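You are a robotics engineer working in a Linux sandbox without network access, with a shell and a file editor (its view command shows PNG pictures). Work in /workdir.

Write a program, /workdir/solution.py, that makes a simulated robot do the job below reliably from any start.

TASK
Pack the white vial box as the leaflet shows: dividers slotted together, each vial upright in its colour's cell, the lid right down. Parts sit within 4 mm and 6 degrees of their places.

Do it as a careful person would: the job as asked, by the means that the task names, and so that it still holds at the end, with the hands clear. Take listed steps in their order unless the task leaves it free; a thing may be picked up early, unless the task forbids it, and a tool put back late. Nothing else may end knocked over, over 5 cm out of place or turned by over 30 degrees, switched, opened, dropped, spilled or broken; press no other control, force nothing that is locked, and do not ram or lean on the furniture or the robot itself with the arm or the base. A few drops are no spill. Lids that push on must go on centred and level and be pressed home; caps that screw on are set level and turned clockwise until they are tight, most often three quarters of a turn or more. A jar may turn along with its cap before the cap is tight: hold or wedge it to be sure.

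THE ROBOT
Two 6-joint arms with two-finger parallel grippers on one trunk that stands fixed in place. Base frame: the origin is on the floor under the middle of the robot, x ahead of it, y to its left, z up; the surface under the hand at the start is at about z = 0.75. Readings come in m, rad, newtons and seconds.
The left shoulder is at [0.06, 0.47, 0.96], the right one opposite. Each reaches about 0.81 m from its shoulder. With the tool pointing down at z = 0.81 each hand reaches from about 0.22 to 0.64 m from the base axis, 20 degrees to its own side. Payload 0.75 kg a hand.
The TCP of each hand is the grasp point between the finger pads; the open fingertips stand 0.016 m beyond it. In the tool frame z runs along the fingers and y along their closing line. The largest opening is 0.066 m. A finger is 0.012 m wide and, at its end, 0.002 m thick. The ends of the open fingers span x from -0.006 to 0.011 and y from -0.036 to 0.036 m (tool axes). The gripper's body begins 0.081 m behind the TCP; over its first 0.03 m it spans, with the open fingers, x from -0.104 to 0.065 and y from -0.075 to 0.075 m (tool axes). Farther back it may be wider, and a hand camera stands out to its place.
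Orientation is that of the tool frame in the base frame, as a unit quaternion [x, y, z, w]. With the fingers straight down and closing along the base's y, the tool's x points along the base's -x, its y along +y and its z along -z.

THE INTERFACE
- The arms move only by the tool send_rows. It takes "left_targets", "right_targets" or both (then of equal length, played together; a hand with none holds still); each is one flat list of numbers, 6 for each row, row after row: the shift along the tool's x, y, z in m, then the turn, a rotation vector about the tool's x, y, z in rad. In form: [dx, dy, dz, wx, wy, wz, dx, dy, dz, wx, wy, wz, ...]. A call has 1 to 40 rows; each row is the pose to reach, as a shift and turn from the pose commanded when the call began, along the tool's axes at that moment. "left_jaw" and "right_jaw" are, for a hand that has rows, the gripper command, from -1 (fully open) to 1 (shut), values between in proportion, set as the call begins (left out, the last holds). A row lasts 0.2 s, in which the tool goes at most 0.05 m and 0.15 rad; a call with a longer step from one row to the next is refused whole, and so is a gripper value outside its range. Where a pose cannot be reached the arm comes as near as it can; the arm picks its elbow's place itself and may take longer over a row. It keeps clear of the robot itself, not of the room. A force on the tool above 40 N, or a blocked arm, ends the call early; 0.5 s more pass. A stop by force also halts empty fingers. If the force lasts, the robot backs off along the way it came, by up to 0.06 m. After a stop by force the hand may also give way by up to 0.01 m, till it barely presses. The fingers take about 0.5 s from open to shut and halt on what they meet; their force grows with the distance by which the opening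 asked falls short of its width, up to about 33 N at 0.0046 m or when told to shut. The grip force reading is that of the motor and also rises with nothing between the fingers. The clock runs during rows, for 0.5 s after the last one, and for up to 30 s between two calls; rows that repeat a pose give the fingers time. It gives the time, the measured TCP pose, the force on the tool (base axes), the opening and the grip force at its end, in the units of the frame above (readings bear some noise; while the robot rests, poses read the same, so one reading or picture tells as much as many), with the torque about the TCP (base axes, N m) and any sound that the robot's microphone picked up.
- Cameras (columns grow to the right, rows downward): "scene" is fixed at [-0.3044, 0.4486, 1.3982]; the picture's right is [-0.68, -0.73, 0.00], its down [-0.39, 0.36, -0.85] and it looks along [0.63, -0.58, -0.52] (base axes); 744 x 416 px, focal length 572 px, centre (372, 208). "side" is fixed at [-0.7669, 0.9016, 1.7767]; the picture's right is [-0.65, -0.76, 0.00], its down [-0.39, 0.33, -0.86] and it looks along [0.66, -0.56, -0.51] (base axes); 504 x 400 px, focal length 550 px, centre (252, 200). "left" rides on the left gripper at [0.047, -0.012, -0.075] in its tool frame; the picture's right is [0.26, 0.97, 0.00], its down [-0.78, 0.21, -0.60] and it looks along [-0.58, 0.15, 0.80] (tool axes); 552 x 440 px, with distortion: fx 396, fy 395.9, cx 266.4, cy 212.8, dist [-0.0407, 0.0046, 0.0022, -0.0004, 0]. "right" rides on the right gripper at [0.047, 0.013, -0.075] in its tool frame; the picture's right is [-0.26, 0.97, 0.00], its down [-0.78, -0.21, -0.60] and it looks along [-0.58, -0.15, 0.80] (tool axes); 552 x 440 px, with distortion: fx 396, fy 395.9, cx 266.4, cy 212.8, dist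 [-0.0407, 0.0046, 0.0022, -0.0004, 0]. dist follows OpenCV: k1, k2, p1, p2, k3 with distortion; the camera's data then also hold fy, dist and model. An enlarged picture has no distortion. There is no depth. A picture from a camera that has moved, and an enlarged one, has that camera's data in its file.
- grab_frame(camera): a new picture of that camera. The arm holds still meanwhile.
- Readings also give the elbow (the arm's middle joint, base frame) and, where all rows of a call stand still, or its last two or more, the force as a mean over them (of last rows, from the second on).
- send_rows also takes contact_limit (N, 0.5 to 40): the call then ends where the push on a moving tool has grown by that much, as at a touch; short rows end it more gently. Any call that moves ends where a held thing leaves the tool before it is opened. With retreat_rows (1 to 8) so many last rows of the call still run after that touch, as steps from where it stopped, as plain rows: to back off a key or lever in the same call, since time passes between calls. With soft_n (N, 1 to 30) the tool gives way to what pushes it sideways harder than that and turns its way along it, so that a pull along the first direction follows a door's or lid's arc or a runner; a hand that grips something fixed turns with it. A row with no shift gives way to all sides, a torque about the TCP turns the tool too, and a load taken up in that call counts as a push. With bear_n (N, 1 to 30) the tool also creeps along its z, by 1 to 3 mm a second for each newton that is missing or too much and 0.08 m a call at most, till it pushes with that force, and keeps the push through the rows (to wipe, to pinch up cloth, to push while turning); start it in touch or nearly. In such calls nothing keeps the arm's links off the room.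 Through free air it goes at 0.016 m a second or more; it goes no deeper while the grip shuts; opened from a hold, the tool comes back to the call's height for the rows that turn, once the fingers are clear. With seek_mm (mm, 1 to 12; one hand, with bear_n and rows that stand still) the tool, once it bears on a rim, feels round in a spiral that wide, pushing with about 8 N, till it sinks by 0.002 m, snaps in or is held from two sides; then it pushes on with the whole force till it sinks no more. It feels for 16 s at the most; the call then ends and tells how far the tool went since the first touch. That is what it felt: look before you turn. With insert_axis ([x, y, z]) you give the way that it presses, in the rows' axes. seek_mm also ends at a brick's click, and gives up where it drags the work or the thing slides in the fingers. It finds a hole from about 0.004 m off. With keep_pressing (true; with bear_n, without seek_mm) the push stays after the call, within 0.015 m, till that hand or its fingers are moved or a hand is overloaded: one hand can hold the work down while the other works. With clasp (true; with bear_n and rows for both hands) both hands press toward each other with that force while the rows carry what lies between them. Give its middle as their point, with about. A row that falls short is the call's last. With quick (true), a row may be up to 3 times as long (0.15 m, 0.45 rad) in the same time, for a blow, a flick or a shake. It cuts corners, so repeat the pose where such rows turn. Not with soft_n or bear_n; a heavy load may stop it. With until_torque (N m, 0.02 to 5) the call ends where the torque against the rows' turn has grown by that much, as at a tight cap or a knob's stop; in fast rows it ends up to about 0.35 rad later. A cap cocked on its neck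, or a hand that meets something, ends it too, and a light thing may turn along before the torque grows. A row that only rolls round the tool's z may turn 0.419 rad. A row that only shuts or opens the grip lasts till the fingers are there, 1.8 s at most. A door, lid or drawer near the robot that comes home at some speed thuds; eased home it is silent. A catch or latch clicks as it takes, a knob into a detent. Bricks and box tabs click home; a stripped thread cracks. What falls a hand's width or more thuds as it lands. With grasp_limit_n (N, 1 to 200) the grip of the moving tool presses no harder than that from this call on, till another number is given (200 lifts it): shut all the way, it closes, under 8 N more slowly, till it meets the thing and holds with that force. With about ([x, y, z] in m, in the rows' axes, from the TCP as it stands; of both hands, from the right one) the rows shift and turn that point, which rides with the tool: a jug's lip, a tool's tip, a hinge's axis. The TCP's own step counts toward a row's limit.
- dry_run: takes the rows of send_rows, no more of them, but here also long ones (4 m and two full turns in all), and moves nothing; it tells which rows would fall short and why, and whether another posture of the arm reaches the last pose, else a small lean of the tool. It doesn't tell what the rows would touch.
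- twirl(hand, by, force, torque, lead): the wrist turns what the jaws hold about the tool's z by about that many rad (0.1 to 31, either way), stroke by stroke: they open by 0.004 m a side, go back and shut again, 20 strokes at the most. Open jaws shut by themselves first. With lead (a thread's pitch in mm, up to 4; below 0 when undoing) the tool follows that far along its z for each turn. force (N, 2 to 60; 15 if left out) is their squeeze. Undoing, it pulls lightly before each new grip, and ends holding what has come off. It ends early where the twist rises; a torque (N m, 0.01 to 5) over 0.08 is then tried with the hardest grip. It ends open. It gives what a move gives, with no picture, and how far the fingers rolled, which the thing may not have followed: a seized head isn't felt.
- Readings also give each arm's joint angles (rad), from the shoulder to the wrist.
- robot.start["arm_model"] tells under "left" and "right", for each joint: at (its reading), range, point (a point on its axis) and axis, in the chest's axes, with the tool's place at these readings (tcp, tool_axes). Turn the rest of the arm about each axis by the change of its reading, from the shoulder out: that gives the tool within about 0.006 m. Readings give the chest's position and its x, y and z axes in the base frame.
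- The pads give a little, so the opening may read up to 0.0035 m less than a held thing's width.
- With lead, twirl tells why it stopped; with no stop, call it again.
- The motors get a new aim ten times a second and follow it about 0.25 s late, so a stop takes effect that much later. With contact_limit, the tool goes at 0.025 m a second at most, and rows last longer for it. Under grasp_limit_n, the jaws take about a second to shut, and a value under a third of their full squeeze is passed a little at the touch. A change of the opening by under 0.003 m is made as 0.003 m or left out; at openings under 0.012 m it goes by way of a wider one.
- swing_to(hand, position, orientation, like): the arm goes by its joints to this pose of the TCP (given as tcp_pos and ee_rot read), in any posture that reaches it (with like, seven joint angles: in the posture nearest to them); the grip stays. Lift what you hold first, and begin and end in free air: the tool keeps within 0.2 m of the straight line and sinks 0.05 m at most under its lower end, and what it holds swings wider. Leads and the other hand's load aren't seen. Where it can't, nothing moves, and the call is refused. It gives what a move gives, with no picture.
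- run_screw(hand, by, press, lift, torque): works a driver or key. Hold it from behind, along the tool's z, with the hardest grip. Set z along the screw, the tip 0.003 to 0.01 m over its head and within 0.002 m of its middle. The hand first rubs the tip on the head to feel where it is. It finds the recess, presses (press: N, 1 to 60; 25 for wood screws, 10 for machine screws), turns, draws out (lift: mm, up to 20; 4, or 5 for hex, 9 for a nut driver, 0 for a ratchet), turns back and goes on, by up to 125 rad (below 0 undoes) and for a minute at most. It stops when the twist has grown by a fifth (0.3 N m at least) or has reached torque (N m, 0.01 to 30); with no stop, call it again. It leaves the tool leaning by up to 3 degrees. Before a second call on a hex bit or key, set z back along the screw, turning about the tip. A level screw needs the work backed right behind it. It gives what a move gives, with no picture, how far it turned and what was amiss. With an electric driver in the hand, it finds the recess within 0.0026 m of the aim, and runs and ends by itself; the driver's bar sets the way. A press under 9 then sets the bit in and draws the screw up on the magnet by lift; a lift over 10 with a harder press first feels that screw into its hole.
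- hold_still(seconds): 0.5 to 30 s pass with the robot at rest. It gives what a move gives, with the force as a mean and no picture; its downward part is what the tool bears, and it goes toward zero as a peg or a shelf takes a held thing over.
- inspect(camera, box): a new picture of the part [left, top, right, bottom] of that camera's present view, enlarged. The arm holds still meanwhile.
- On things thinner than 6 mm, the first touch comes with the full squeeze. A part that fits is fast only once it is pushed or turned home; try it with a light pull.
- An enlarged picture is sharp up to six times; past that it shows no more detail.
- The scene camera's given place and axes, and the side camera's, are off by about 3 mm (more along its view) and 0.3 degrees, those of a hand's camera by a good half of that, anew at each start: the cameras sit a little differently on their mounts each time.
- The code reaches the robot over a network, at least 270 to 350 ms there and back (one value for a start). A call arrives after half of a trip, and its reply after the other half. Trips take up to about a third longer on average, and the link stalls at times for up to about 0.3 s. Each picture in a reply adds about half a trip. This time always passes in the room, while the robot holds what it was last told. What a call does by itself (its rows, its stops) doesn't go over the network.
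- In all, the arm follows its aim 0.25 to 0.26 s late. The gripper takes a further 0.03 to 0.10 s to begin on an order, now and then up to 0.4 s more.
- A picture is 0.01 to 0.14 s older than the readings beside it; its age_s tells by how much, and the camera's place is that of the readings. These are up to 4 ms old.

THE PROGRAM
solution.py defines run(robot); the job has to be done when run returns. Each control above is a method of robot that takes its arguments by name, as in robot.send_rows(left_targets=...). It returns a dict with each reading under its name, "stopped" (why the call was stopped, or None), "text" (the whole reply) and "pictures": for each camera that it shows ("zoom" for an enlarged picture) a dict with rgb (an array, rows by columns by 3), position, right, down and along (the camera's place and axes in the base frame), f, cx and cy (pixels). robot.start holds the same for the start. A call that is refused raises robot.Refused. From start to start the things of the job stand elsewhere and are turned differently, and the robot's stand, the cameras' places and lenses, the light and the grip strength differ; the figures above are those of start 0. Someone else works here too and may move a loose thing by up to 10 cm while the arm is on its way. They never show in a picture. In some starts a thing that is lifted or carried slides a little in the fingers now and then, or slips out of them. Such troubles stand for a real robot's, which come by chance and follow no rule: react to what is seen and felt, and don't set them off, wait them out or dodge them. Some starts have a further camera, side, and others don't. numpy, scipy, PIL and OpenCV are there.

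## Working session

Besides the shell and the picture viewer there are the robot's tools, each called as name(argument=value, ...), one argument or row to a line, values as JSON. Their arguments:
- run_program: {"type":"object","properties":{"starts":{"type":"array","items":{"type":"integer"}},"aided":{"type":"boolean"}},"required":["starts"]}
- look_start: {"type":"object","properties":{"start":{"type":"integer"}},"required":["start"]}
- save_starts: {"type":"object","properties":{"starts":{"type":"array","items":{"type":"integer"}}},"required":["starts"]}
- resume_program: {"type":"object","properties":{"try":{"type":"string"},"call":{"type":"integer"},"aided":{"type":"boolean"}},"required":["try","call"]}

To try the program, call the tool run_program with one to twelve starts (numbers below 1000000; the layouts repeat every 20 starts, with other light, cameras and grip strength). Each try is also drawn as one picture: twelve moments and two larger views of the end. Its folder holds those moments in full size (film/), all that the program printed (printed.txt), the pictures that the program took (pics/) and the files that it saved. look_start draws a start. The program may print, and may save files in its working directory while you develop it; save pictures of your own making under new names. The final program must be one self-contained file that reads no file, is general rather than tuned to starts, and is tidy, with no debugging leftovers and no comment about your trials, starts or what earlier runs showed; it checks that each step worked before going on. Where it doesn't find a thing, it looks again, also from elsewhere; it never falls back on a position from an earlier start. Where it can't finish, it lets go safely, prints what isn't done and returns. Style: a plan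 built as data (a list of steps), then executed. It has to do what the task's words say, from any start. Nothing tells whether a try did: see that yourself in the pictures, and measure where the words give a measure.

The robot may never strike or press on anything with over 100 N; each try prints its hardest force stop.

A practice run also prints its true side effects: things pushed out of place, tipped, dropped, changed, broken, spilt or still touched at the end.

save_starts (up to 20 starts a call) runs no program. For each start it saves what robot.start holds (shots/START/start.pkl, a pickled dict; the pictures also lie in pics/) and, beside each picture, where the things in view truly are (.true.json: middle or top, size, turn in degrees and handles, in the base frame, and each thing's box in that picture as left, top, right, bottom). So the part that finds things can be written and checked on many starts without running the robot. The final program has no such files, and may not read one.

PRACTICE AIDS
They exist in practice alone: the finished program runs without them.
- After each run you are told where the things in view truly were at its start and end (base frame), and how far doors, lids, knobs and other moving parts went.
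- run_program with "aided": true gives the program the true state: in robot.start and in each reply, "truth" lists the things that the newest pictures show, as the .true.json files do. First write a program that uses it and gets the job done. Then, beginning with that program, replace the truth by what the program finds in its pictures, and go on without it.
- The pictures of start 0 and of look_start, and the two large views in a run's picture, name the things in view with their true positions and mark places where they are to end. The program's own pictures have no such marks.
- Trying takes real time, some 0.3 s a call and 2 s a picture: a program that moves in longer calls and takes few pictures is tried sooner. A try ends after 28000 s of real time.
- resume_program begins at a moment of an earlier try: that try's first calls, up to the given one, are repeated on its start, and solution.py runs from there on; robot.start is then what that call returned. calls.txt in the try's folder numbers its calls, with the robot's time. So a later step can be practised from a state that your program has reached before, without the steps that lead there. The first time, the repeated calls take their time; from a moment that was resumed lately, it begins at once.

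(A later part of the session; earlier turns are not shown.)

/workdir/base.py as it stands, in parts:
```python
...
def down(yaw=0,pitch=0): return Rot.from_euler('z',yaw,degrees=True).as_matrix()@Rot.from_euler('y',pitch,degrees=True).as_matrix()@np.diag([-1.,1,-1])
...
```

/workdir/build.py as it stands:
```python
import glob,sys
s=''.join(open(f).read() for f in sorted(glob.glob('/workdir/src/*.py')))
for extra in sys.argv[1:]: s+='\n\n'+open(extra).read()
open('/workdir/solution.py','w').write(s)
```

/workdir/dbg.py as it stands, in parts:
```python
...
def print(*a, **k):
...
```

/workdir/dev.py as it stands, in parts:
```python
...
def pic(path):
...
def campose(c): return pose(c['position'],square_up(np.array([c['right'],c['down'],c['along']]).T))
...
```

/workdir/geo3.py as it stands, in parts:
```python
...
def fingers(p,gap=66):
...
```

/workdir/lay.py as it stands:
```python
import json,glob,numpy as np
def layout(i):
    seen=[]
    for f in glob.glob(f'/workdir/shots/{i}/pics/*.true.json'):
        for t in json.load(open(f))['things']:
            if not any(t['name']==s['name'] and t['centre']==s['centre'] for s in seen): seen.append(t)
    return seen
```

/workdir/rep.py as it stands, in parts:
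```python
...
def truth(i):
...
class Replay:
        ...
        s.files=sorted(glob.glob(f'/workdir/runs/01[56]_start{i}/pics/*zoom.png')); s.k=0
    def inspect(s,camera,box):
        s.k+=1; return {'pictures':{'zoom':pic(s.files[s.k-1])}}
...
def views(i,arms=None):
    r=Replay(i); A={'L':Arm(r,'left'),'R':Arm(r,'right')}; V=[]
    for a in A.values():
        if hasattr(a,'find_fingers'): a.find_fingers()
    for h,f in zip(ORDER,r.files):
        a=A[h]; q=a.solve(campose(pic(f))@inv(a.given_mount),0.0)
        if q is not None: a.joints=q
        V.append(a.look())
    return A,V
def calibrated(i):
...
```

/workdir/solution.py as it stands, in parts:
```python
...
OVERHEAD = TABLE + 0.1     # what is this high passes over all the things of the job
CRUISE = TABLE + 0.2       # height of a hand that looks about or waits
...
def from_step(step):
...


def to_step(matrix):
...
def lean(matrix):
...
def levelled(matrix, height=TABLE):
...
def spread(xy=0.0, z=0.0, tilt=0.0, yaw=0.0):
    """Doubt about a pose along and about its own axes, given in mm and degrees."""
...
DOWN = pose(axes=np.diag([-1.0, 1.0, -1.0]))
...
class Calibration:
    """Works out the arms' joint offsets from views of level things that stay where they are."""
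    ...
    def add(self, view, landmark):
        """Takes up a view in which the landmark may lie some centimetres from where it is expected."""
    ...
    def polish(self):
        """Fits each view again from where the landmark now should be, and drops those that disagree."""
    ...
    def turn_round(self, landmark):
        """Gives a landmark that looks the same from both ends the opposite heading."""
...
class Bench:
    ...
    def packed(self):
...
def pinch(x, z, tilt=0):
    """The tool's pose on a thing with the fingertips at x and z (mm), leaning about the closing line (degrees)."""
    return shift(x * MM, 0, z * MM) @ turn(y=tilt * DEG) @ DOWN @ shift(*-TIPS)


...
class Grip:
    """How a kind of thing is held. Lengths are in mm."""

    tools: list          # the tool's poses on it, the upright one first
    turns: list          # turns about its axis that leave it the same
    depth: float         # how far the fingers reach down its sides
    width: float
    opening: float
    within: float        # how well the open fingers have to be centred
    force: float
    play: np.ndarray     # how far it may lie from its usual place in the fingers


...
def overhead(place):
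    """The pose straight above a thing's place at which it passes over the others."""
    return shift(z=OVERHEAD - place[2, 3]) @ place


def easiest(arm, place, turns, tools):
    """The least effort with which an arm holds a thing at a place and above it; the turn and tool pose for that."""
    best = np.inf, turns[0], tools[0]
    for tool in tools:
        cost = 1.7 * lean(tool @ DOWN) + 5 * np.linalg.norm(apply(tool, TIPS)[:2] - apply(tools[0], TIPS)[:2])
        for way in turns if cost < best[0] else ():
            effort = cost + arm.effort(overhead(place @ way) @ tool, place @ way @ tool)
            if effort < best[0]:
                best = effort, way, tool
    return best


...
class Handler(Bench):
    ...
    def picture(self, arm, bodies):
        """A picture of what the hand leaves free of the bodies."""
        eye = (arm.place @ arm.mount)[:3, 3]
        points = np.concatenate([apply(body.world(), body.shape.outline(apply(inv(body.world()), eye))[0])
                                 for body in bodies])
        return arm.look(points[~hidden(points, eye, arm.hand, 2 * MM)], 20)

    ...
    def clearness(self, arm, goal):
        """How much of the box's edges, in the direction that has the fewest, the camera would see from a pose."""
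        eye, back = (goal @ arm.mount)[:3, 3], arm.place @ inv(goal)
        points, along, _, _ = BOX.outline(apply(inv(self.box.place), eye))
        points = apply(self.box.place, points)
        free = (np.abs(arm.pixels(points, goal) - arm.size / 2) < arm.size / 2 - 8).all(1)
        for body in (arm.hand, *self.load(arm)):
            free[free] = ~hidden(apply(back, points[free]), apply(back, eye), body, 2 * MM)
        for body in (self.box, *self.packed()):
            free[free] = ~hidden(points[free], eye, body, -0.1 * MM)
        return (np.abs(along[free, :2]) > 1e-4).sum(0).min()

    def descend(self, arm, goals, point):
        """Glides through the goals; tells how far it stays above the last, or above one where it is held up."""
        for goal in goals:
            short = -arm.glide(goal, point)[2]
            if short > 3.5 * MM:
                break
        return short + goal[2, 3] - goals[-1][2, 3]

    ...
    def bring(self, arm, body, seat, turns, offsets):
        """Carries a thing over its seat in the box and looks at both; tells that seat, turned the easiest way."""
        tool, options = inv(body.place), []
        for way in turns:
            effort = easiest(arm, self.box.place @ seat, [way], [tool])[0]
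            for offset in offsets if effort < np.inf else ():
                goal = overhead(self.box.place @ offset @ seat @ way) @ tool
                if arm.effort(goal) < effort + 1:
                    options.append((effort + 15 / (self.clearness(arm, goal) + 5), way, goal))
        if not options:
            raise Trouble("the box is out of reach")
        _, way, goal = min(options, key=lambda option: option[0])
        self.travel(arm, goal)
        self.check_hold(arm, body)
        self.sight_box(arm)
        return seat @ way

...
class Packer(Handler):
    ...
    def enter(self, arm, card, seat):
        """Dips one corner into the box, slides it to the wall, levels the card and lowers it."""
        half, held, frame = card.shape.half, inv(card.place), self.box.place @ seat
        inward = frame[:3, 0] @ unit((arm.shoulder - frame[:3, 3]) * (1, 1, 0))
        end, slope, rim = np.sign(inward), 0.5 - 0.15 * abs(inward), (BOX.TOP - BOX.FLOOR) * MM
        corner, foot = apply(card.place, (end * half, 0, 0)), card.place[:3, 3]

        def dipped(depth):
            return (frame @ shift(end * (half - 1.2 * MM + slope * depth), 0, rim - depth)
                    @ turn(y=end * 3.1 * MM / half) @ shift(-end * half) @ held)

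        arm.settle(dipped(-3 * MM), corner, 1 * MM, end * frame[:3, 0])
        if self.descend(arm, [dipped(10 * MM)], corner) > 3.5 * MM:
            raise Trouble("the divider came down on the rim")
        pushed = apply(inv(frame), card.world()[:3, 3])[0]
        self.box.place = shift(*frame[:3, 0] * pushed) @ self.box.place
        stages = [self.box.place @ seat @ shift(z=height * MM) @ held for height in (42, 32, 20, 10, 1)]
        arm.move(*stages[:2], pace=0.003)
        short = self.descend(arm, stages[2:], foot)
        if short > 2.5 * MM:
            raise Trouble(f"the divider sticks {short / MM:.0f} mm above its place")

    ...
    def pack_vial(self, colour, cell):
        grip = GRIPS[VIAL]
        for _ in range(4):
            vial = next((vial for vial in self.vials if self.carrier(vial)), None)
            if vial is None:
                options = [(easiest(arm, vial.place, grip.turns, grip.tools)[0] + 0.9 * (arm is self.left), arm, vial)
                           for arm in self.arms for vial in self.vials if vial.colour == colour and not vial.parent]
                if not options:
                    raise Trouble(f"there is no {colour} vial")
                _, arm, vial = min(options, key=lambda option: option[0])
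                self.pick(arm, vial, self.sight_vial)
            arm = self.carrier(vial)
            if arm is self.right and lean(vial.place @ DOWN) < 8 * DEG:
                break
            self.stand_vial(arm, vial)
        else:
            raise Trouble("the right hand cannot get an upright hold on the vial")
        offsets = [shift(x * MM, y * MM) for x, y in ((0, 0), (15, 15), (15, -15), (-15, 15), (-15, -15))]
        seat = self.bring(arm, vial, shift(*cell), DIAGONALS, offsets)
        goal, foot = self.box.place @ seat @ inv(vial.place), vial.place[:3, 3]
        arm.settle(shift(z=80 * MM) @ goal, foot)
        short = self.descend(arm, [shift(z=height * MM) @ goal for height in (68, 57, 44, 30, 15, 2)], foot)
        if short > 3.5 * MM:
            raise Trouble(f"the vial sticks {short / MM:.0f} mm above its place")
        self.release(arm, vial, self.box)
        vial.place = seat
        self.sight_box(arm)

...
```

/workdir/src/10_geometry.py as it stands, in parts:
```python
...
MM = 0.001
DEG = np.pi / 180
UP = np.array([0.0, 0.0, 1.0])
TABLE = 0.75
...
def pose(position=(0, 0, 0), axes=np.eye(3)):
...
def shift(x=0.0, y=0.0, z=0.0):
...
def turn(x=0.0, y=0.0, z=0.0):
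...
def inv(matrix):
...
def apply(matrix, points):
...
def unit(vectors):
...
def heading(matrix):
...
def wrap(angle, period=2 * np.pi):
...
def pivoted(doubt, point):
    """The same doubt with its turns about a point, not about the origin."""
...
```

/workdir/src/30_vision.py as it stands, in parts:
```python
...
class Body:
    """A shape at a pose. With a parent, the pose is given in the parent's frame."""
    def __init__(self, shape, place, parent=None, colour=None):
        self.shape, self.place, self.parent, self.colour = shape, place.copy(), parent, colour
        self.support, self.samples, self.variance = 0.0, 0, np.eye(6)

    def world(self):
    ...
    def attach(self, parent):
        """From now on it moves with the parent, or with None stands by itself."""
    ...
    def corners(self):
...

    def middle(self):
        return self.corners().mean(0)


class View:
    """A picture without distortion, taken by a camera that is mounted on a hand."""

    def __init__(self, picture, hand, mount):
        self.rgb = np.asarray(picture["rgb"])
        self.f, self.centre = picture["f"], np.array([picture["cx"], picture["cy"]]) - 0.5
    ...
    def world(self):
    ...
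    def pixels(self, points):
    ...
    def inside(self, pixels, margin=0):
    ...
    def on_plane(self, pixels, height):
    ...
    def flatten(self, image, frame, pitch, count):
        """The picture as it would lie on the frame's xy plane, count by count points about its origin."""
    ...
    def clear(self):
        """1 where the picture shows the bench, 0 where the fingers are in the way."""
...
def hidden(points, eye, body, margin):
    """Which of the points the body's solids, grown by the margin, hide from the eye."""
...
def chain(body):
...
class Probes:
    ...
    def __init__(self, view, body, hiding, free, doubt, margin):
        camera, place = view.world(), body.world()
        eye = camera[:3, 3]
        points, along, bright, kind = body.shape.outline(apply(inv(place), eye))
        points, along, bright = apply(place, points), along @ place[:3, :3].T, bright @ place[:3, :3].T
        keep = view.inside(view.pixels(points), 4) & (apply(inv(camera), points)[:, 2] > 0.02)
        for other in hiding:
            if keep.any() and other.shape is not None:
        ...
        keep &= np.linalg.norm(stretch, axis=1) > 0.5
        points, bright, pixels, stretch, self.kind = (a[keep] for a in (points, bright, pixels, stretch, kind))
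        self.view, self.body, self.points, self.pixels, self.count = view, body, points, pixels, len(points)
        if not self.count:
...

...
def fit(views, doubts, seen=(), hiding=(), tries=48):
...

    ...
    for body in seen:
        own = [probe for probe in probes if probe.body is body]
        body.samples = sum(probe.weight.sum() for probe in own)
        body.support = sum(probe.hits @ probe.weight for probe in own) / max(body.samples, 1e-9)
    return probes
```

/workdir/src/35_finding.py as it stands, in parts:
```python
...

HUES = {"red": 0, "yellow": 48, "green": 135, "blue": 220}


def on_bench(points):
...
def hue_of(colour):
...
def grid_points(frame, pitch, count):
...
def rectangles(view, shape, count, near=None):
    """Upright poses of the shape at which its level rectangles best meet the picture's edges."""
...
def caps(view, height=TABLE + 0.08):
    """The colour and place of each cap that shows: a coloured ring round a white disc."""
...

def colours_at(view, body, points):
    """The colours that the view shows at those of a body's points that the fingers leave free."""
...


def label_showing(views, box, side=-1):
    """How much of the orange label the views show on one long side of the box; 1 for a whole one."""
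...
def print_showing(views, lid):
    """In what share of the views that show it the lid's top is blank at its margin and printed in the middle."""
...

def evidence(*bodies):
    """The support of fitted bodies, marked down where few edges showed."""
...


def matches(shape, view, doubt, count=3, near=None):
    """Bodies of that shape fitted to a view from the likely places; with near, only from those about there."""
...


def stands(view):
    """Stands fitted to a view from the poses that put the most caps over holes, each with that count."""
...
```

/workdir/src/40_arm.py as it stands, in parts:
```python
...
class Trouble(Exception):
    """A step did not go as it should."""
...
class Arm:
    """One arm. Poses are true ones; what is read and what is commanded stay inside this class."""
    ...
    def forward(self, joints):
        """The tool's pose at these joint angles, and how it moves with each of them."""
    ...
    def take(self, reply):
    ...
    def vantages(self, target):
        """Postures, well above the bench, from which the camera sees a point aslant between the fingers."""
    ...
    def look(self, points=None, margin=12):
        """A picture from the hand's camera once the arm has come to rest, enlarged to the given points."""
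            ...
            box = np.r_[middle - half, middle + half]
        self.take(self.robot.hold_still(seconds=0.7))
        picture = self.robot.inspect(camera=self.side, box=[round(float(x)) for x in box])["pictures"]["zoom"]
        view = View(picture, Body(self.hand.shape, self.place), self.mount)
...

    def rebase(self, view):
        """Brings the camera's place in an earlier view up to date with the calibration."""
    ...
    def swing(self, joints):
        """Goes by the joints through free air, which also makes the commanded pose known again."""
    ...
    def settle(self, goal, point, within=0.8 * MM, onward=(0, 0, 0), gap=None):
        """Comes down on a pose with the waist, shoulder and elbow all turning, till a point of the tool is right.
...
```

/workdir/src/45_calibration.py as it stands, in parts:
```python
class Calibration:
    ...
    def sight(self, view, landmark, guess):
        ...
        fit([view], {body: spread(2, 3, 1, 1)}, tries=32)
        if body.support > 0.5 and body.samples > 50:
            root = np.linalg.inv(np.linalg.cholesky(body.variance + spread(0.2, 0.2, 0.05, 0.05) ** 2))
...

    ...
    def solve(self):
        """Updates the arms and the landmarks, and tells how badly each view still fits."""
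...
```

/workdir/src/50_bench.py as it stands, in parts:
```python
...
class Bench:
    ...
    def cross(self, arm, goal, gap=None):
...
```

View /workdir/v/a.png

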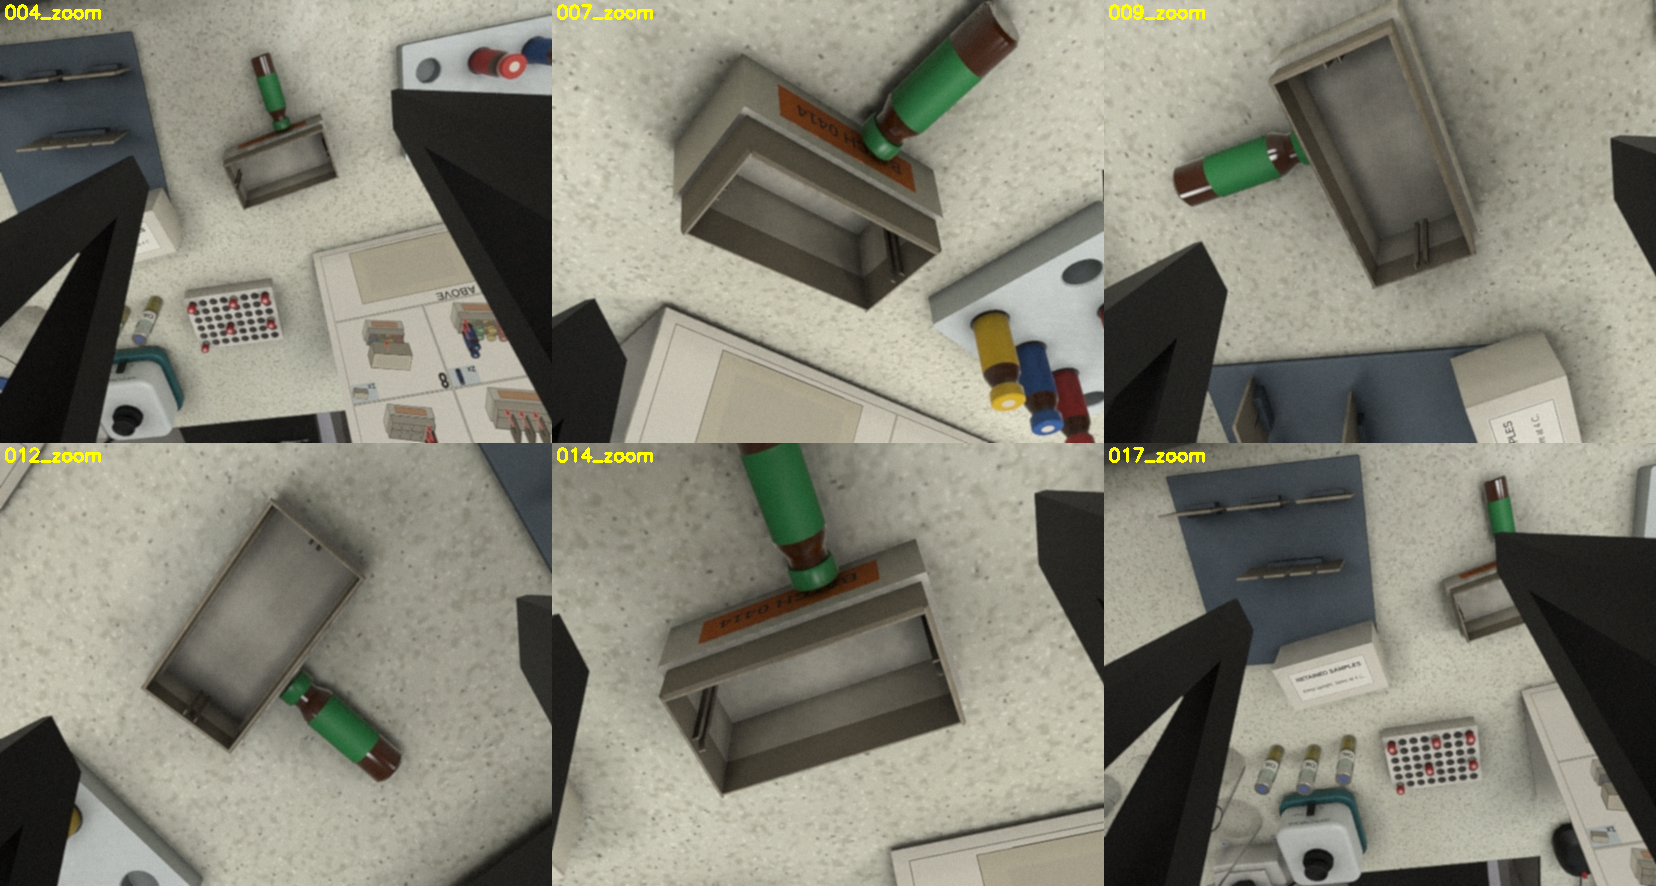

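```bash
cd /workdir && cp -r src v/src_0900 && cat > src/20_shapes.py <<'EOF'


# ---------------------------------------------------------------- shapes of the things

class Shape:
    """Straight edges to look for, and convex solids that hide what lies behind them. Built in mm."""

    def __init__(self):
        self.edges, self.solids, self.vertices = [], [], np.zeros((0, 3))

    def line(self, start, end, bright=(0, 0, 0), facing=(0, 0, 0)):
        """An edge; bright points to its lighter side, and it counts only as seen from facing."""
        start, end = np.array(start, float) * MM, np.array(end, float) * MM
        count = max(1, round(np.linalg.norm(end - start) / (4 * MM)))
        for k in range(count):
            self.edges.append((start + (end - start) * (k + 0.5) / count, (end - start) * 0.42 / count, bright, facing))

    def frame(self, half_x, half_y, z, outward=0, upward=0, facing=(0, 0, 0)):
        """A level rectangle of edges."""
        for nx, ny in ((1, 0), (-1, 0), (0, 1), (0, -1)):
            middle, along = np.array([nx * half_x, ny * half_y, z]), np.array([ny * half_x, nx * half_y, 0])
            self.line(middle - along, middle + along, (nx * outward, ny * outward, upward), facing)

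    def solid(self, corners):
        hull = ConvexHull(np.array(corners, float) * MM)
        self.solids.append(np.unique(hull.equations.round(7), axis=0))
        self.vertices = np.concatenate([self.vertices, hull.points])
        self.span = np.array([self.vertices.min(0), self.vertices.max(0)])
        self.corners = np.array(list(itertools.product(*self.span.T)))

    def block(self, xs, ys, zs):
        self.solid(list(itertools.product(xs, ys, zs)))

    @functools.cached_property
    def table(self):
        return [np.array(column, float) for column in zip(*self.edges)]

    def outline(self, eye=UP):
        """Points on the edges, half the stretch that each stands for, and its lighter side."""
        points, along, bright, facing = self.table
        keep = ((eye - points) * facing).sum(1) >= 0
        return points[keep], along[keep], bright[keep]

    def distance(self, points):
        """About how far the nearest of the points is from the solids; below zero where one is inside."""
        return min((points @ planes[:, :3].T + planes[:, 3]).max(1).min(initial=1) for planes in self.solids)


class Box(Shape):
    """The open box. Its origin is under the middle of its floor, and its label looks along -y."""

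    NAME = "box"
    INNER, NECK, OUTER = (53, 26), (55.1, 28.1), (58, 30.9)
    FLOOR, SHOULDER, TOP, HALF = 3.1, 34, 56, OUTER
    FRAMES = ((54, 27, TOP), (*OUTER, 0))

    def __init__(self):
        super().__init__()
        (ix, iy), (nx, ny), (ox, oy), top, bevel = self.INNER, self.NECK, self.OUTER, self.TOP, self.TOP - 2.05
        self.frame(ix, iy, top, outward=1)
        self.frame(ix + 0.9, iy + 0.9, top)
        self.frame(nx, ny, bevel)
        self.frame(nx, ny, self.SHOULDER, outward=1)
        self.frame(ox, oy, self.SHOULDER)
        self.frame(ox, oy, 0)
        self.frame(ix, iy, self.SHOULDER, upward=-1)
        self.frame(ix, iy, self.FLOOR)
        for a, b in itertools.product((1, -1), repeat=2):
            self.line((a * nx, b * ny, self.SHOULDER), (a * nx, b * ny, bevel))
            self.line((a * ox, b * oy, 0), (a * ox, b * oy, self.SHOULDER))
        for a, z in ((1, 27), (-1, 6.8)):
            wall = ((0, 0), (0, top), (0.9, top), (2.1, bevel), (2.1, 0))
            self.solid([(a * (ix + out), y, height) for y in (-ny, ny) for out, height in wall])
            self.solid([(x, a * (iy + out), height) for x in (-nx, nx) for out, height in wall])
            self.block((a * ix, a * ox), (-oy, oy), (0, self.SHOULDER))
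            self.block((-ox, ox), (a * iy, a * oy), (0, self.SHOULDER))
            self.line((a * 40.1, -31, 6.8), (a * 40.1, -31, 27), (a, 0, 0), (0, -1, 0))
            self.line((-40.1, -31, z), (40.1, -31, z), (0, 0, a), (0, -1, 0))


class Divider(Shape):
    """A card that stands on its origin, along x. The long one has slots up, a short one its slot down."""

    NAME = "divider"
    HEIGHT, HALF_THICK, SLOT = 50, 1.05, 1.4

    def __init__(self, half, slots_up):
        super().__init__()
        self.half = half * MM
        top, thick, slot = self.HEIGHT, self.HALF_THICK, self.SLOT
        rim = [(half, 0), (half, top - 1.5), (half - 1.5, top)]
        for x in slots_up:
            rim += [(x + slot + 2.4, top), (x + slot, top - 3), (x + slot, 24.6),
                    (x - slot, 24.6), (x - slot, top - 3), (x - slot - 2.4, top)]
        rim += [(1.5 - half, top), (-half, top - 1.5), (-half, 0)]
        if not slots_up:
            rim += [(-slot, 0), (-slot, 25.3), (slot, 25.3), (slot, 0)]
        for ((xa, za), (xb, zb)), side in itertools.product(zip(rim, rim[1:] + rim[:1]), (1, -1)):
            upper = min(za, zb) >= top - 3
            self.line((xa, side * thick, za), (xb, side * thick, zb), (0, -side * upper, upper * 0.2))
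        for (x, z), end, y in itertools.product((rim[0], *rim[:3]), (1, -1), (-0.6, 0, 0.6)):
            self.line((end * x, y - 0.4, z), (end * x, y + 0.4, z), facing=(end, 0, 0.2 * bool(z)))
        cuts, faces = [half + slot, *(slots_up or [0]), -half - slot], (-thick, thick)
        if slots_up:
            self.block((-half, half), faces, (0, 24.6))
        else:
            self.block((1.5 - half, half - 1.5), faces, (25.3, top))
        for right, left in zip(cuts, cuts[1:]):
            self.block((left + slot, right - slot), faces, (0, top - 3))
            self.block((left + slot + 2.4, right - slot - 2.4), faces, (0, top))


class Holder(Shape):
    """The plate with a pair of rails for each divider: x, y and half the rails' length."""

    NAME = "divider holder"
    SEATS = ((-20, -10, 30), (-66, -75, 15.9), (0, -75, 15.9), (66, -75, 15.9))
    HALF, TOP = (100, 110), 5
    FRAMES = ((*HALF, TOP),)

    def __init__(self):
        super().__init__()
        self.block(*((-half, half) for half in self.HALF), (0, self.TOP - 0.6))
        self.frame(*self.HALF, self.TOP - 0.5, outward=1)
        for (x, y, half), side in itertools.product(self.SEATS, (1, -1)):
            near, far, top = y + side * 1.5, y + side * 6.4, self.TOP + 13.3
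            self.block((x - half, x + half), (near, far), (self.TOP, top))
            for across, z in ((near, top), (far, top), (far, self.TOP)):
                self.line((x - half, across, z), (x + half, across, z))


class Stand(Shape):
    """The block with holes that the vials stand in."""

    NAME = "vial stand"
    HALF, TOP, FLOOR = (100, 60), 22, 4
    FRAMES = ((*HALF, TOP),)
    HOLES = np.array(list(itertools.product((-75, -25, 25, 75), (-32, 32)))) * MM

    def __init__(self):
        super().__init__()
        x, y = self.HALF
        self.block((-x, x), (-y, y), (0, self.TOP))
        self.frame(x, y, self.TOP)
        self.frame(x, y, 0)


class Lid(Shape):
    """The lid, with its origin in the middle of its open side."""

    NAME = "lid"
    HALF, TOP = (58, 30.9), 51.1
    FRAMES = ((*HALF, TOP + 4), (*HALF, 4))

    def __init__(self):
        super().__init__()
        (x, y), top = self.HALF, self.TOP
        self.block((-x, x), (-y, y), (0, top))
        self.frame(x, y, top)
        self.frame(x, y, 0)
        self.frame(44.38, 20.38, top + 0.1, outward=1, facing=UP)
        self.frame(43.62, 19.62, top + 0.1, outward=-1, facing=UP)
        for a, b in itertools.product((1, -1), repeat=2):
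            self.line((a * x, b * y, 0), (a * x, b * y, top))


class Vial(Shape):
    """A vial with its foot at a given pose. Its edges are rings, and its flanks as the eye sees them."""

    NAME = "vial"
    RADIUS, CAP, HEIGHT = 11.2, 10.25, 78
    RINGS = ((4, 78.05, -1), (9.5, 78, 0), (CAP, 77.1, 0), (CAP, 69.5, 0), (RADIUS, 55.8, 0), (RADIUS, 19.5, 0),
             (11, 1.5, 0))
    FLANKS = ((11, (5, 9, 13, 17)), (RADIUS, range(22, 55, 4)), (CAP, (72, 75)))

    def __init__(self, foot):
        super().__init__()
        self.foot = foot
        angles = np.linspace(0, 2 * np.pi, 20, endpoint=False)
        around = np.c_[np.cos(angles), np.sin(angles), 0 * angles]
        for profile in (((11, 1), (11, 60), (8, 66)), ((self.CAP, 69.5), (self.CAP, 77.1), (9.5, 78))):
            self.solid(apply(foot, np.concatenate([around * radius + UP * z for radius, z in profile]) * MM) / MM)
        for (radius, z, bright), out in itertools.product(self.RINGS, around):
            self.edges.append(((out * radius + UP * z) * MM, np.cross(UP, out) * radius * 0.09 * MM, out * bright))

    def outline(self, eye=UP):
        eye, flanks = apply(inv(self.foot), eye), []
        for (radius, heights), side in itertools.product(self.FLANKS, (1, -1)):
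            angle = np.arctan2(eye[1], eye[0]) + side * np.arccos(radius / max(radius, np.hypot(*eye[:2]) / MM))
            flanks += [(np.array([radius * np.cos(angle), radius * np.sin(angle), z]) * MM, UP * 1.5 * MM, 0 * UP)
                       for z in heights]
        points, along, bright = (np.concatenate(parts) for parts in zip(self.table, zip(*flanks)))
        return apply(self.foot, points), along @ self.foot[:3, :3].T, bright @ self.foot[:3, :3].T


class Hand(Shape):
    """The fingers at an opening and the gripper's body, in the tool frame."""

    TIP, PAD = 15.6, 3.4

    def __init__(self, gap):
        super().__init__()
        self.fingers = []
        for side in (1, -1):
            tip, middle, root = (self.section(gap / MM, side, z) for z in (self.TIP, -20, -60))
            self.solid(tip + root)
            self.fingers.append(np.array(tip + root) * MM)
            for _ in range(3):
                self.line(tip[0], tip[1], (0, -side, 0))
            self.line(tip[0], middle[0], (-1, 0, 0))
            self.line(tip[2], middle[2], (0, side, 1))
            self.block((-30, 30), (side * (gap / MM / 2 + 3), side * (gap / MM / 2 + 42)), (-81, -43))
        self.block((-104, 30), (-75, 75), (-150, -81))
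        self.block((30, 70), (-75, 75), (-150, -87))

    @classmethod
    def section(cls, gap, side, z):
        """The corners of a finger's cross-section."""
        up = (cls.TIP - z) / 35
        back, front = -1.45 - 12.3 * up, 8.25 + 7 * up
        inner, outer = side * (gap / 2 + 3.3 * up), side * (gap / 2 + 2.3 + 15.4 * up)
        return [(back, inner, z), (front, inner, z), (front, outer, z), (back, outer, z)]


BOX, HOLDER, STAND, LID = Box(), Holder(), Stand(), Lid()
LONG, SHORT = Divider(52.5, (27, 0, -27)), Divider(25.5, ())
VIAL, LYING = Vial(np.eye(4)), Vial(shift(-Vial.HEIGHT / 2 * MM, 0, Vial.RADIUS * MM) @ turn(y=np.pi / 2))
hand_shape = functools.cache(Hand)
EOF
python3 - <<'EOF'
p='/workdir/src/30_vision.py'; s=open(p).read()
s=s.replace('''        self.support, self.samples, self.variance = 0.0, 0, np.eye(6)
''','''        self.hits, self.samples, self.variance = np.zeros(3), np.zeros(3), np.eye(6)
''')
s=s.replace('''    def middle(self):
        return self.corners().mean(0)
''','''    def middle(self):
        return self.corners().mean(0)

    def outline(self, eye=UP):
        return apply(self.world(), self.shape.outline(apply(inv(self.world()), eye))[0])

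    def __str__(self):
        return " ".join(filter(None, ("the", self.colour, self.shape.NAME)))
''')
s=s.replace('''        points, along, bright, kind = body.shape.outline(apply(inv(place), eye))
''','''        points, along, bright = body.shape.outline(apply(inv(place), eye))
        axis = np.abs(along).argmax(1)
''')
s=s.replace("points, bright, pixels, stretch, self.kind = (a[keep] for a in (points, bright, pixels, stretch, kind))","points, bright, pixels, stretch, self.axis = (a[keep] for a in (points, bright, pixels, stretch, axis))")
s=s.replace("self.view, self.body, self.points, self.pixels, self.count = view, body, points, pixels, len(points)","self.view, self.body, self.pixels, self.count = view, body, pixels, len(points)")
s=s.replace('''        own = [probe for probe in probes if probe.body is body]
        body.samples = sum(probe.weight.sum() for probe in own)
        body.support = sum(probe.hits @ probe.weight for probe in own) / max(body.samples, 1e-9)
    return probes
''','''        body.hits, body.samples = np.zeros(3), np.zeros(3)
    for probe in probes:
        probe.body.hits += np.bincount(probe.axis, probe.weight * probe.hits, 3)
        probe.body.samples += np.bincount(probe.axis, probe.weight, 3)
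    return probes


def evidence(*bodies):
    """The share of fitted bodies' edges that were found, marked down where few were in view."""
    return sum(body.hits.sum() for body in bodies) / (sum(body.samples.sum() for body in bodies) + 20)


def weakest(body):
    """The same for its edges along x or along y alone, whichever is less."""
    return (body.hits / (body.samples + 4))[:2].min()
''')
open(p,'w').write(s)
p='/workdir/src/35_finding.py'; s=open(p).read()
a=s.index('def evidence('); b=s.index('def matches(')
s=s[:a]+s[b:]
s=s.replace('''def colours_at(''','''def lying_vials(view):
    """The colour and pose of each vial that seems to lie on the table: a label and a cap between dark glass."""
    pitch, size, found = 2 * MM, 350, []
    frame = shift(*view.on_plane(view.size * (0.5, 0.33), TABLE + Vial.RADIUS * MM))
    colour = view.flatten(view.colour * view.clear[..., None], frame, pitch, size)
    points, vivid = grid_points(frame, pitch, size), np.ptp(colour, axis=2) > 0.28
    glass = ~vivid & (colour.max(2) < 0.55) & colour.any(2)
    for name, hue in HUES.items():
        own = vivid & (np.abs(wrap(hue_of(colour) - hue * DEG)) < 24 * DEG)
        parts = ((own, (-15, -8, 0, 7, 13), (-6, 0, 6)), (glass, (-35, -30, -24, 22, 26), (-4, 4)),
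                 (own, (35,), (-4, 0, 4)), (~own, (-12, 0, 12), (-18, 18)))
        at = np.argwhere(own & on_bench(points))
        for yaw in np.arange(0, 360, 8) * DEG if len(at) else ():
            shares = []
            for image, xs, ys in parts:
                steps = apply(turn(z=yaw), list(itertools.product(xs, ys, [0])))[:, 1::-1] * MM / pitch
                shares.append(image[tuple((at[:, None] + np.rint(steps).astype(int)).T % size)].mean(0))
            score = np.prod(shares, axis=0)
            found += [(score[k], name, shift(*points[tuple(at[k])][:2], TABLE) @ turn(z=yaw))
                      for k in np.flatnonzero(score > 0.5)]
    kept = []
    for _, name, place in sorted(found, key=lambda item: -item[0]):
        if all(np.linalg.norm((place - other)[:3, 3]) > 20 * MM for _, other in kept):
            kept.append((name, place))
    return kept


def colours_at(''')
open(p,'w').write(s)
p='/workdir/src/45_calibration.py'; s=open(p).read()
s=s.replace("if body.support > 0.5 and body.samples > 50:","if body.hits.sum() > 0.5 * body.samples.sum() > 25:"); open(p,'w').write(s)
p='/workdir/rep.py'; s=open(p).read()
s=s.replace('''    def inspect(s,camera,box):''','''    def hold_still(s,seconds):
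        c=pic(s.files[s.k]); side=s.side; st=s.start; rd=pose(st[side+'_tcp_pos'],Rotation.from_quat(st[side+'_ee_rot']).as_matrix())
        m=inv(rd)@campose(st['pictures'][side]); nom=m.copy(); nom[:3,3]=(.04685,.01288,-.07545) if side=='right' else (.04685,-.0123,-.0761)
        d=rd[:3,:3]@(m-nom)[:3,3]; h=shift(*-d)@campose(c)@inv(nom); q=s.arm.solve(h,0.0); q=s.arm.joints if q is None else q
        return {side+'_finger_gap':st[side+'_finger_gap'],side+'_tcp_pos':h[:3,3],side+'_ee_rot':Rotation.from_matrix(h[:3,:3]).as_quat(),side+'_joint angles':np.insert(q,2,0)}
    def inspect(s,camera,box):''')
s=s.replace('''a=A[h]; q=a.solve(campose(pic(f))@inv(a.given_mount),0.0)
        if q is not None: a.joints=q''','''a=A[h]; r.arm=a; r.side=a.side''')
open(p,'w').write(s)
EOF
cat > t7.py <<'EOF'
from rep import *
import time
for i in map(int,sys.argv[1:]):
    A,V,box,stand=calibrated(i); T=truth(i); out=[]; t=time.time()
    for k in (0,1,6,7,8,9,10,11):
        for name,p in lying_vials(V[k]):
            eye=V[k].world()[:3,3]
            hid=any(hidden(p[None,:3,3]+(0,0,.011),eye,Body(VIAL,shift(*c[:2],c[2]-.039)),3*MM)[0] for n,c in T['vials'] if c[2]>.78)
            if not hid: out.append((k,name,(p[:2,3]*1000).round(),round(heading(p)/DEG)))
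    print(i,round(time.time()-t,1),out)
EOF
python3 t7.py $(seq 0 19)
```

```text
0 0.9 []
1 0.8 []
2 0.8 []
3 0.8 []
4 0.8 []
5 0.8 []
6 0.8 []
7 0.8 []
8 0.8 []
9 0.9 []
10 0.8 []
11 0.7 []
12 0.8 []
13 0.8 []
14 0.8 []
15 0.8 []
16 0.9 []
17 0.8 []
18 0.8 []
19 0.8 []
```

```bash
cd /workdir && cat > t8.py <<'EOF'
from rep import *
A,V,box,stand=calibrated(19)
ims=[]
for k in (1,2,6):
    view=V[k]; frame=shift(.301,-.094,.761); c=view.flatten(view.colour*view.clear[...,None],frame,.002,80)
    print(k,c[40,40],np.ptp(c[40,40]),hue_of(c[40,40])/DEG,c[41,25],c[39,51],c[38,57], lying_vials(view))
    ims.append(cv2.resize((c*200).clip(0,255).astype(np.uint8)[...,::-1],None,fx=5,fy=5,interpolation=0))
cv2.imwrite('v/a.png',np.hstack(ims))
for i in range(0,20,3):
    A,V,box,stand=calibrated(i); T=truth(i); view=V[0]; eye=view.world()[:3,3]; o=[]
    for n,c in T['vials']:
        d=unit((eye-c)*(1,1,0)); b=Body(VIAL,shift(*c[:2],c[2]-.039))
        x=colours_at(view,b,[d*.011+(0,0,.045)])
        if len(x): o.append(f'{n[0]} {np.ptp(x[0]):.2f} {x[0].max():.2f} {hue_of(x[0])/DEG:.0f}')
    print(i,' | '.join(o))
EOF
python3 t8.py
```

```text
1 [0.28 0.58 0.38] 0.29235888 139.50576626517875 [0.41 0.36 0.34] [0.24 0.22 0.15] [0.22 0.37 0.25] []
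2 [0.24 0.55 0.35] 0.3102737 140.3355220262832 [0.37 0.26 0.24] [0.17 0.41 0.24] [0.11 0.14 0.09] [('yellow', array([[-0.5 ,  0.87,  0.  ,  0.4 ],
       [-0.87, -0.5 ,  0.  ,  0.11],
       [ 0.  ,  0.  ,  1.  ,  0.75],
       [ 0.  ,  0.  ,  0.  ,  1.  ]]))]
6 [0.37 0.68 0.48] 0.31873247 140.20344956287434 [0.45 0.38 0.36] [0. 0. 0.] [0. 0. 0.] []
0 r 0.25 0.43 -1 | y 0.45 0.73 45 | b 0.25 0.46 -139
3 r 0.26 0.47 -1 | y 0.21 0.52 41 | g 0.07 0.40 95 | b 0.22 0.47 -138
6 g 0.08 0.37 103
9 r 0.28 0.50 -1 | y 0.32 0.65 45 | b 0.26 0.47 -139 | b 0.22 0.48 -138
12 r 0.29 0.51 -0 | y 0.45 0.71 45 | g 0.21 0.43 140
15 y 0.48 0.70 46
18 y 0.12 0.36 23
```

View /workdir/v/a.png

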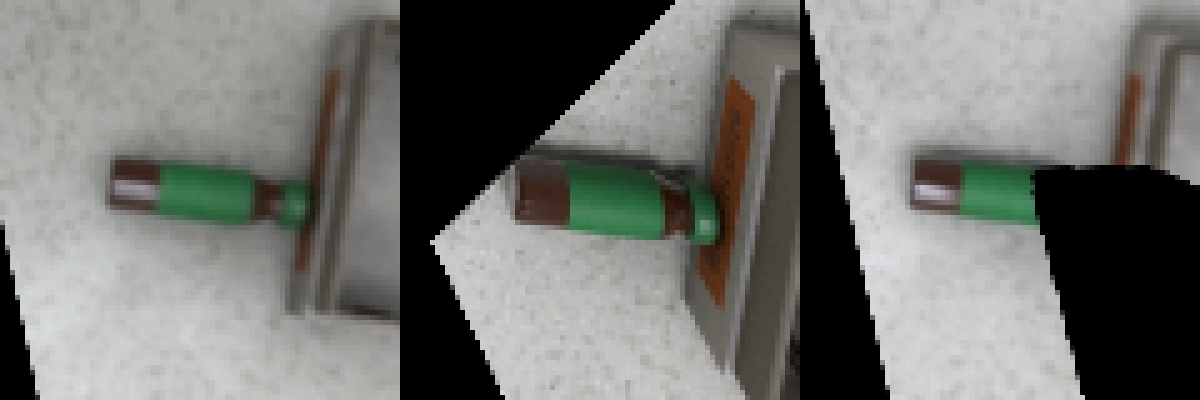

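```bash
cd /workdir && python3 - <<'EOF'
p='/workdir/src/35_finding.py'; s=open(p).read()
s=s.replace("np.ptp(colour, axis=2) > 0.28","np.ptp(colour, axis=2) > 0.19").replace("(-35, -30, -24, 22, 26), (-4, 4))","(-35, -30, -24, 21, 24), (-6, 6))")
s=s.replace("score = np.prod(shares, axis=0)","score = shares[0] * np.prod(0.3 + 0.7 * np.array(shares[1:]), axis=0)")
s=s.replace("score > 0.5)]","score > 0.45)]")
open(p,'w').write(s)
EOF
sed -i 's/for k in (0,1,6,7,8,9,10,11):/for k in range(16):/' t7.py; python3 t7.py $(seq 0 19) | grep -v '\[\]$'
```

```text
0 1.8 [(2, 'red', array([ 343., -129.]), 112), (5, 'red', array([ 351., -138.]), 120), (5, 'red', array([ 335., -100.]), -72), (13, 'red', array([505., 251.]), -104)]
1 2.0 [(2, 'red', array([ 403., -155.]), 104), (2, 'red', array([ 395., -119.]), -80), (5, 'red', array([ 390., -118.]), -72)]
2 2.0 [(2, 'red', array([ 356., -187.]), 104), (2, 'red', array([ 350., -155.]), -80)]
5 1.5 [(12, 'yellow', array([ 598., -427.]), -88)]
6 1.8 [(2, 'red', array([ 407., -145.]), 112), (2, 'red', array([ 397., -115.]), -64), (5, 'red', array([ 406., -136.]), 112), (5, 'red', array([ 390., -100.]), -72)]
7 1.8 [(2, 'red', array([353., -79.]), 96)]
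8 2.0 [(13, 'red', array([ 406., -201.]), -88)]
9 1.9 [(12, 'red', array([346., -83.]), 64), (14, 'red', array([353., -68.]), -104)]
10 2.0 [(14, 'red', array([339.,  10.]), -104)]
11 1.9 [(4, 'red', array([453.,  -5.]), 72), (4, 'red', array([447., -31.]), 88)]
13 1.8 [(2, 'red', array([ 393., -112.]), 96), (5, 'red', array([ 399., -120.]), 104)]
14 1.8 [(2, 'red', array([344., -72.]), -96), (2, 'red', array([ 338., -104.]), 88)]
16 1.6 [(5, 'red', array([351., -49.]), 112), (5, 'red', array([341., -13.]), -80)]
19 1.9 [(1, 'green', array([303., -96.]), 8), (2, 'green', array([308., -91.]), 8), (3, 'green', array([296., -97.]), 8), (4, 'green', array([301., -96.]), 8), (5, 'green', array([305., -96.]), 8), (8, 'green', array([308., -98.]), 16), (11, 'green', array([303., -92.]), 0), (12, 'green', array([302., -94.]), 8), (12, 'green', array([322., -92.]), -176), (14, 'green', array([296., -95.]), 0)]
```

```bash
cd /workdir && cat > src/50_bench.py <<'EOF'


# ---------------------------------------------------------------- what stands where

SURVEY = (("left", 0.34, 0, 18), ("right", -0.06, -20, 12), ("right", -0.2, 10, 15), ("right", -0.34, 0, 18),
          ("right", -0.45, 20, 15), ("left", 0.06, 20, 16), ("left", 0.15, -20, 12), ("left", 0.24, 0, 15))


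def best_of(candidates, least, enough):
    """The best of some scored candidates; the search ends at one that is good enough."""
    best = None
    for score, candidate in candidates:
        if score > least:
            least, best = score, candidate
        if least > enough:
            break
    return best


class Bench:
    """The arms, the things on the bench as they were last seen, and the ways of finding them."""

    def __init__(self, robot):
        self.left, self.right = self.arms = Arm(robot, "left"), Arm(robot, "right")
        self.calibration = Calibration(self.arms)
        self.box = self.stand = self.holder = self.lid = None
        self.dividers, self.vials, self.astray = [], [], []
        self.views, self.surveys = [], 0

    def things(self):
        return [body for body in (self.box, self.stand, self.holder, self.lid, *self.dividers, *self.vials) if body]

    def around(self, body):
        return [other for other in self.things() if np.linalg.norm(other.middle() - body.middle()) < 0.2]

    def on(self, parent):
        return [body for body in self.things() if body.parent is parent]

    def load(self, arm):
        return next(iter(self.on(arm.hand)), None)

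    def carrier(self, body):
        return next((arm for arm in self.arms if body.parent is arm.hand), None)

    # getting about

    def other(self, arm):
        return self.right if arm is self.left else self.left

    def rise(self, arm):
        """Straight up until the hand and its load pass over everything."""
        lowest = min(apply(body.world(), body.shape.vertices)[:, 2].min() for body in (arm.hand, *self.on(arm.hand)))
        if lowest < OVERHEAD - 6 * MM:
            arm.move(shift(z=OVERHEAD - lowest) @ arm.place, pace=0.02)

    def travel(self, arm, goal, gap=None):
        self.withdraw(self.other(arm))
        self.cross(arm, goal, gap)

    def cross(self, arm, goal, gap=None):
        self.rise(arm)
        if not arm.synced:
            arm.swing(arm.joints + arm.offset)
        arm.move(goal, gap=gap)

    def withdraw(self, arm):
        """Takes a hand out of the middle, to its own side."""
        side = np.sign(arm.shoulder[1])
        if arm.place[1, 3] * side < 0.3:
            goals = [shift(0.3, 0.34 * side, CRUISE) @ turn(z=yaw * DEG) @ DOWN for yaw in range(0, 360, 15)]
            self.cross(arm, min(goals, key=arm.effort))

    def view_from(self, arm, joints, points=None, margin=30):
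        """A picture from a posture, or None where the hand is full or cannot get there."""
        if joints is None or self.load(arm):
            return None
        if arm.forward(joints)[0][1, 3] * np.sign(arm.shoulder[1]) < 0.3:
            self.withdraw(self.other(arm))
        self.rise(arm)
        try:
            arm.swing(joints)
        except Trouble:
            return None
        if arm.gap < arm.OPEN - 3 * MM:
            arm.grip(arm.OPEN)
        return arm.look(points, margin)

    def survey(self):
        """Pictures of the whole bench; each further survey takes them from other places."""
        views, near, aside = [], self.surveys % 3, self.surveys % 2
        self.surveys += 1
        for side, y, yaw, pitch in SURVEY:
            arm = getattr(self, side)
            goal = (shift(0.25 + 0.045 * near, y + 0.05 * np.sign(y) * aside, 1.12 - 0.025 * near)
                    @ turn(z=yaw * (1 - 2 * aside) * DEG) @ turn(y=(pitch - 4 * near) * DEG) @ DOWN)
            views.append(self.view_from(arm, arm.solve(goal)))
        return [view for view in views if view]

    def circle(self, arm, body, count, taken, zoom=True):
        """Pictures of a body from postures that differ as much as they can."""
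        postures = arm.vantages(body.middle())
        for _ in range(min(count, len(postures))):
            taken.append(max(postures, key=lambda joints: min(
                np.linalg.norm((joints - other) * (1, 1, 1, 1, 1, 0.4)) for other in taken or [arm.joints])))
            view = self.view_from(arm, taken[-1], body.corners() if zoom else None, 40)
            if view:
                yield view

    def search(self, find, last=None):
        """Tries the pictures at hand, then new ones of the last known place, then a new survey."""
        if self.views and find(self, [view.arm.rebase(view) for view in self.views]):
            return
        if last is not None:
            arm = min(self.arms, key=lambda arm: (bool(self.load(arm)), np.linalg.norm(arm.shoulder - last.middle())))
            if find(self, list(self.circle(arm, last, 3, [], zoom=False))):
                return
        self.views = self.survey()
        if not find(self, self.views):
            raise Trouble(f"{last or 'it'} does not show in the pictures")

    def miss(self, body):
        self.astray.append(body)
        raise Trouble(f"{body} is not where it was")

    def find_astray(self):
        """Looks for the things that have been moved or have got out of the fingers."""
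        finders = {BOX: Bench.find_box, LID: Bench.find_lid, VIAL: Bench.find_vials, LYING: Bench.find_vials}
        while self.astray:
            body, self.views = self.astray[0], []
            self.vials = [vial for vial in self.vials if vial is not body]
            self.search(finders.get(body.shape, Bench.find_holder), body)
            self.astray.remove(body)

    # finding

    def calibrate(self, arm, landmarks):
        """Whether the landmarks, each with a number of views, were seen well enough to calibrate the arm."""
        taken, before = [], dict(self.calibration.sightings)
        for landmark, count in landmarks:
            for view in self.circle(arm, landmark, count, taken):
                self.calibration.add(view, landmark)
        self.calibration.polish()
        if self.calibration.count(arm, landmarks[0][0]) >= landmarks[0][1] - 1:
            return True
        self.calibration.sightings = before
        self.calibration.solve()
        return False

    def calibrate_right(self, views):
        """Finds the box, and calibrates the right arm on it."""
        views = sorted(views, key=lambda view: view.arm is not self.right)
        box = best_of(((evidence(body) + 0.3 * min(1, sum(label_showing([view], body, side) for side in (1, -1))), body)
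                       for view in views for body in matches(BOX, view, spread(4, 10, 3, 3), 2)), 0.52, 0.72)
        if box is None or not self.calibrate(self.right, [(box, 4)]):
            return False
        views = [view.arm.rebase(view) for view in (*self.calibration.sightings, *views) if view.arm is self.right]
        if label_showing(views, box, 1) > label_showing(views, box, -1):
            self.calibration.turn_round(box)
        self.box = box
        return True

    def calibrate_left(self, views):
        """Finds the stand, and calibrates the left arm on it and on the box."""
        stand = best_of(((evidence(body) + 0.08 * count, body) for view in views if view.arm is self.left
                         for body, count in stands(view)), 0.75, np.inf)
        if stand is None or not self.calibrate(self.left, [(stand, 3), (self.box, 1)]):
            return False
        self.stand = stand
        return True

    def find_box(self, views):
        def candidates():
            for view in views:
                for guess in rectangles(view, BOX, 2):
                    box = Body(BOX, guess @ turn(z=np.pi * (np.cos(heading(guess) - heading(self.box.world())) < 0)))
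                    inside = [Body(body.shape, body.place, box) for body in self.on(self.box)]
                    fit(views, {box: spread(3, 0.5, 0.2, 2)}, inside, tries=24)
                    yield evidence(box, *inside), box
        found = best_of(candidates(), 0.48, 0.6)
        if found:
            self.box.place = found.place
        return found

    def find_holder(self, views):
        def candidates():
            for view in sorted(views, key=lambda view: abs(view.world()[1, 3] + 0.3)):
                for guess, flip in itertools.product(rectangles(view, HOLDER, 2), (0, np.pi)):
                    holder = Body(HOLDER, guess @ turn(z=flip))
                    cards = [Body(LONG if half > 20 else SHORT, shift(x * MM, y * MM, HOLDER.TOP * MM), holder)
                             for x, y, half in HOLDER.SEATS]
                    fit(views, {holder: spread(3, 0.5, 0.2, 2)}, cards, tries=16)
                    yield evidence(holder, *sorted(cards, key=evidence)[taken:]), (holder, cards)
        taken = sum(card.parent is not self.holder for card in self.dividers)
        found = best_of(candidates(), 0.47, 0.55)
        if found and self.holder:
            self.holder.place = found[0].place
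        elif found:
            self.holder, self.dividers = found
        return found

    def find_lid(self, views):
        def candidates():
            for view in sorted(views, key=lambda view: abs(view.world()[1, 3] + 0.3)):
                for guess in rectangles(view, LID, 3):
                    lid = Body(LID, guess @ shift(z=4 * MM))
                    fit(views, {lid: spread(3, 3, 4, 2)}, tries=24)
                    yield evidence(lid) + 0.3 * print_showing(views, lid), lid
        found = best_of(candidates(), 0.55, 0.8)
        self.lid = found or self.lid
        return found

    def find_vials(self, views):
        """Adds the vials that are not known yet, and tells whether there are two of each colour now."""
        def lying(colour):
            for view in views:
                for vial in (Body(LYING, place, colour=name) for name, place in lying_vials(view) if name == colour):
                    others = self.around(vial)
                    if not any(hidden(vial.middle()[None], view.world()[:3, 3], body, 3 * MM)[0] for body in others):
                        fit([view], {vial: LYING_DOUBT}, hiding=others, tries=24)
                        yield evidence(vial), vial

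        def wanting():
            return [colour for colour in HUES if sum(vial.colour == colour for vial in self.vials) < 2]

        for colour, point in itertools.chain.from_iterable(map(caps, views)):
            if all(np.linalg.norm(vial.middle()[:2] - point[:2]) > 16 * MM for vial in self.vials):
                in_stand = (np.abs(apply(inv(self.stand.place), point)[:2]) < np.array(STAND.HALF) * MM).all()
                self.vials.append(Body(VIAL, shift(*point[:2], TABLE + STAND.FLOOR * MM * in_stand), colour=colour))
        for colour in wanting() * 2:
            if colour in wanting():
                self.vials += filter(None, [best_of(lying(colour), 0.3, 0.5)])
        return not wanting()
EOF
python3 - <<'EOF'
p='/workdir/src/35_finding.py'; s=open(p).read()
s=s.replace('''"blue": 220}
''','''"blue": 220}
LYING_DOUBT = spread(4, 1, (0, 1), 4)
''')
open(p,'w').write(s)
EOF
cat > src/60_handling.py <<'EOF'


# ---------------------------------------------------------------- taking things and putting them down

NO_TURN, HALF_TURNS, DIAGONALS, ANY_TURNS = ([turn(z=yaw * DEG) for yaw in yaws]
                                             for yaws in ((0,), (0, 180), range(45, 360, 90), range(0, 360, 20)))
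TIPS, PADS = np.array([(Hand.PAD, 0, Hand.TIP), (Hand.PAD, 0, 10)]) * MM
HELD_FLAT, HELD_ROUND = spread((1, 0.25), 1, (0.5, 3), 0.4), spread((1.5, 0.6), 1.5, (0.7, 3), 0)


def pinch(x, z, tilt=0):
    """The tool's pose on a thing with the fingertips at x and z (mm), leaning about the closing line (degrees)."""
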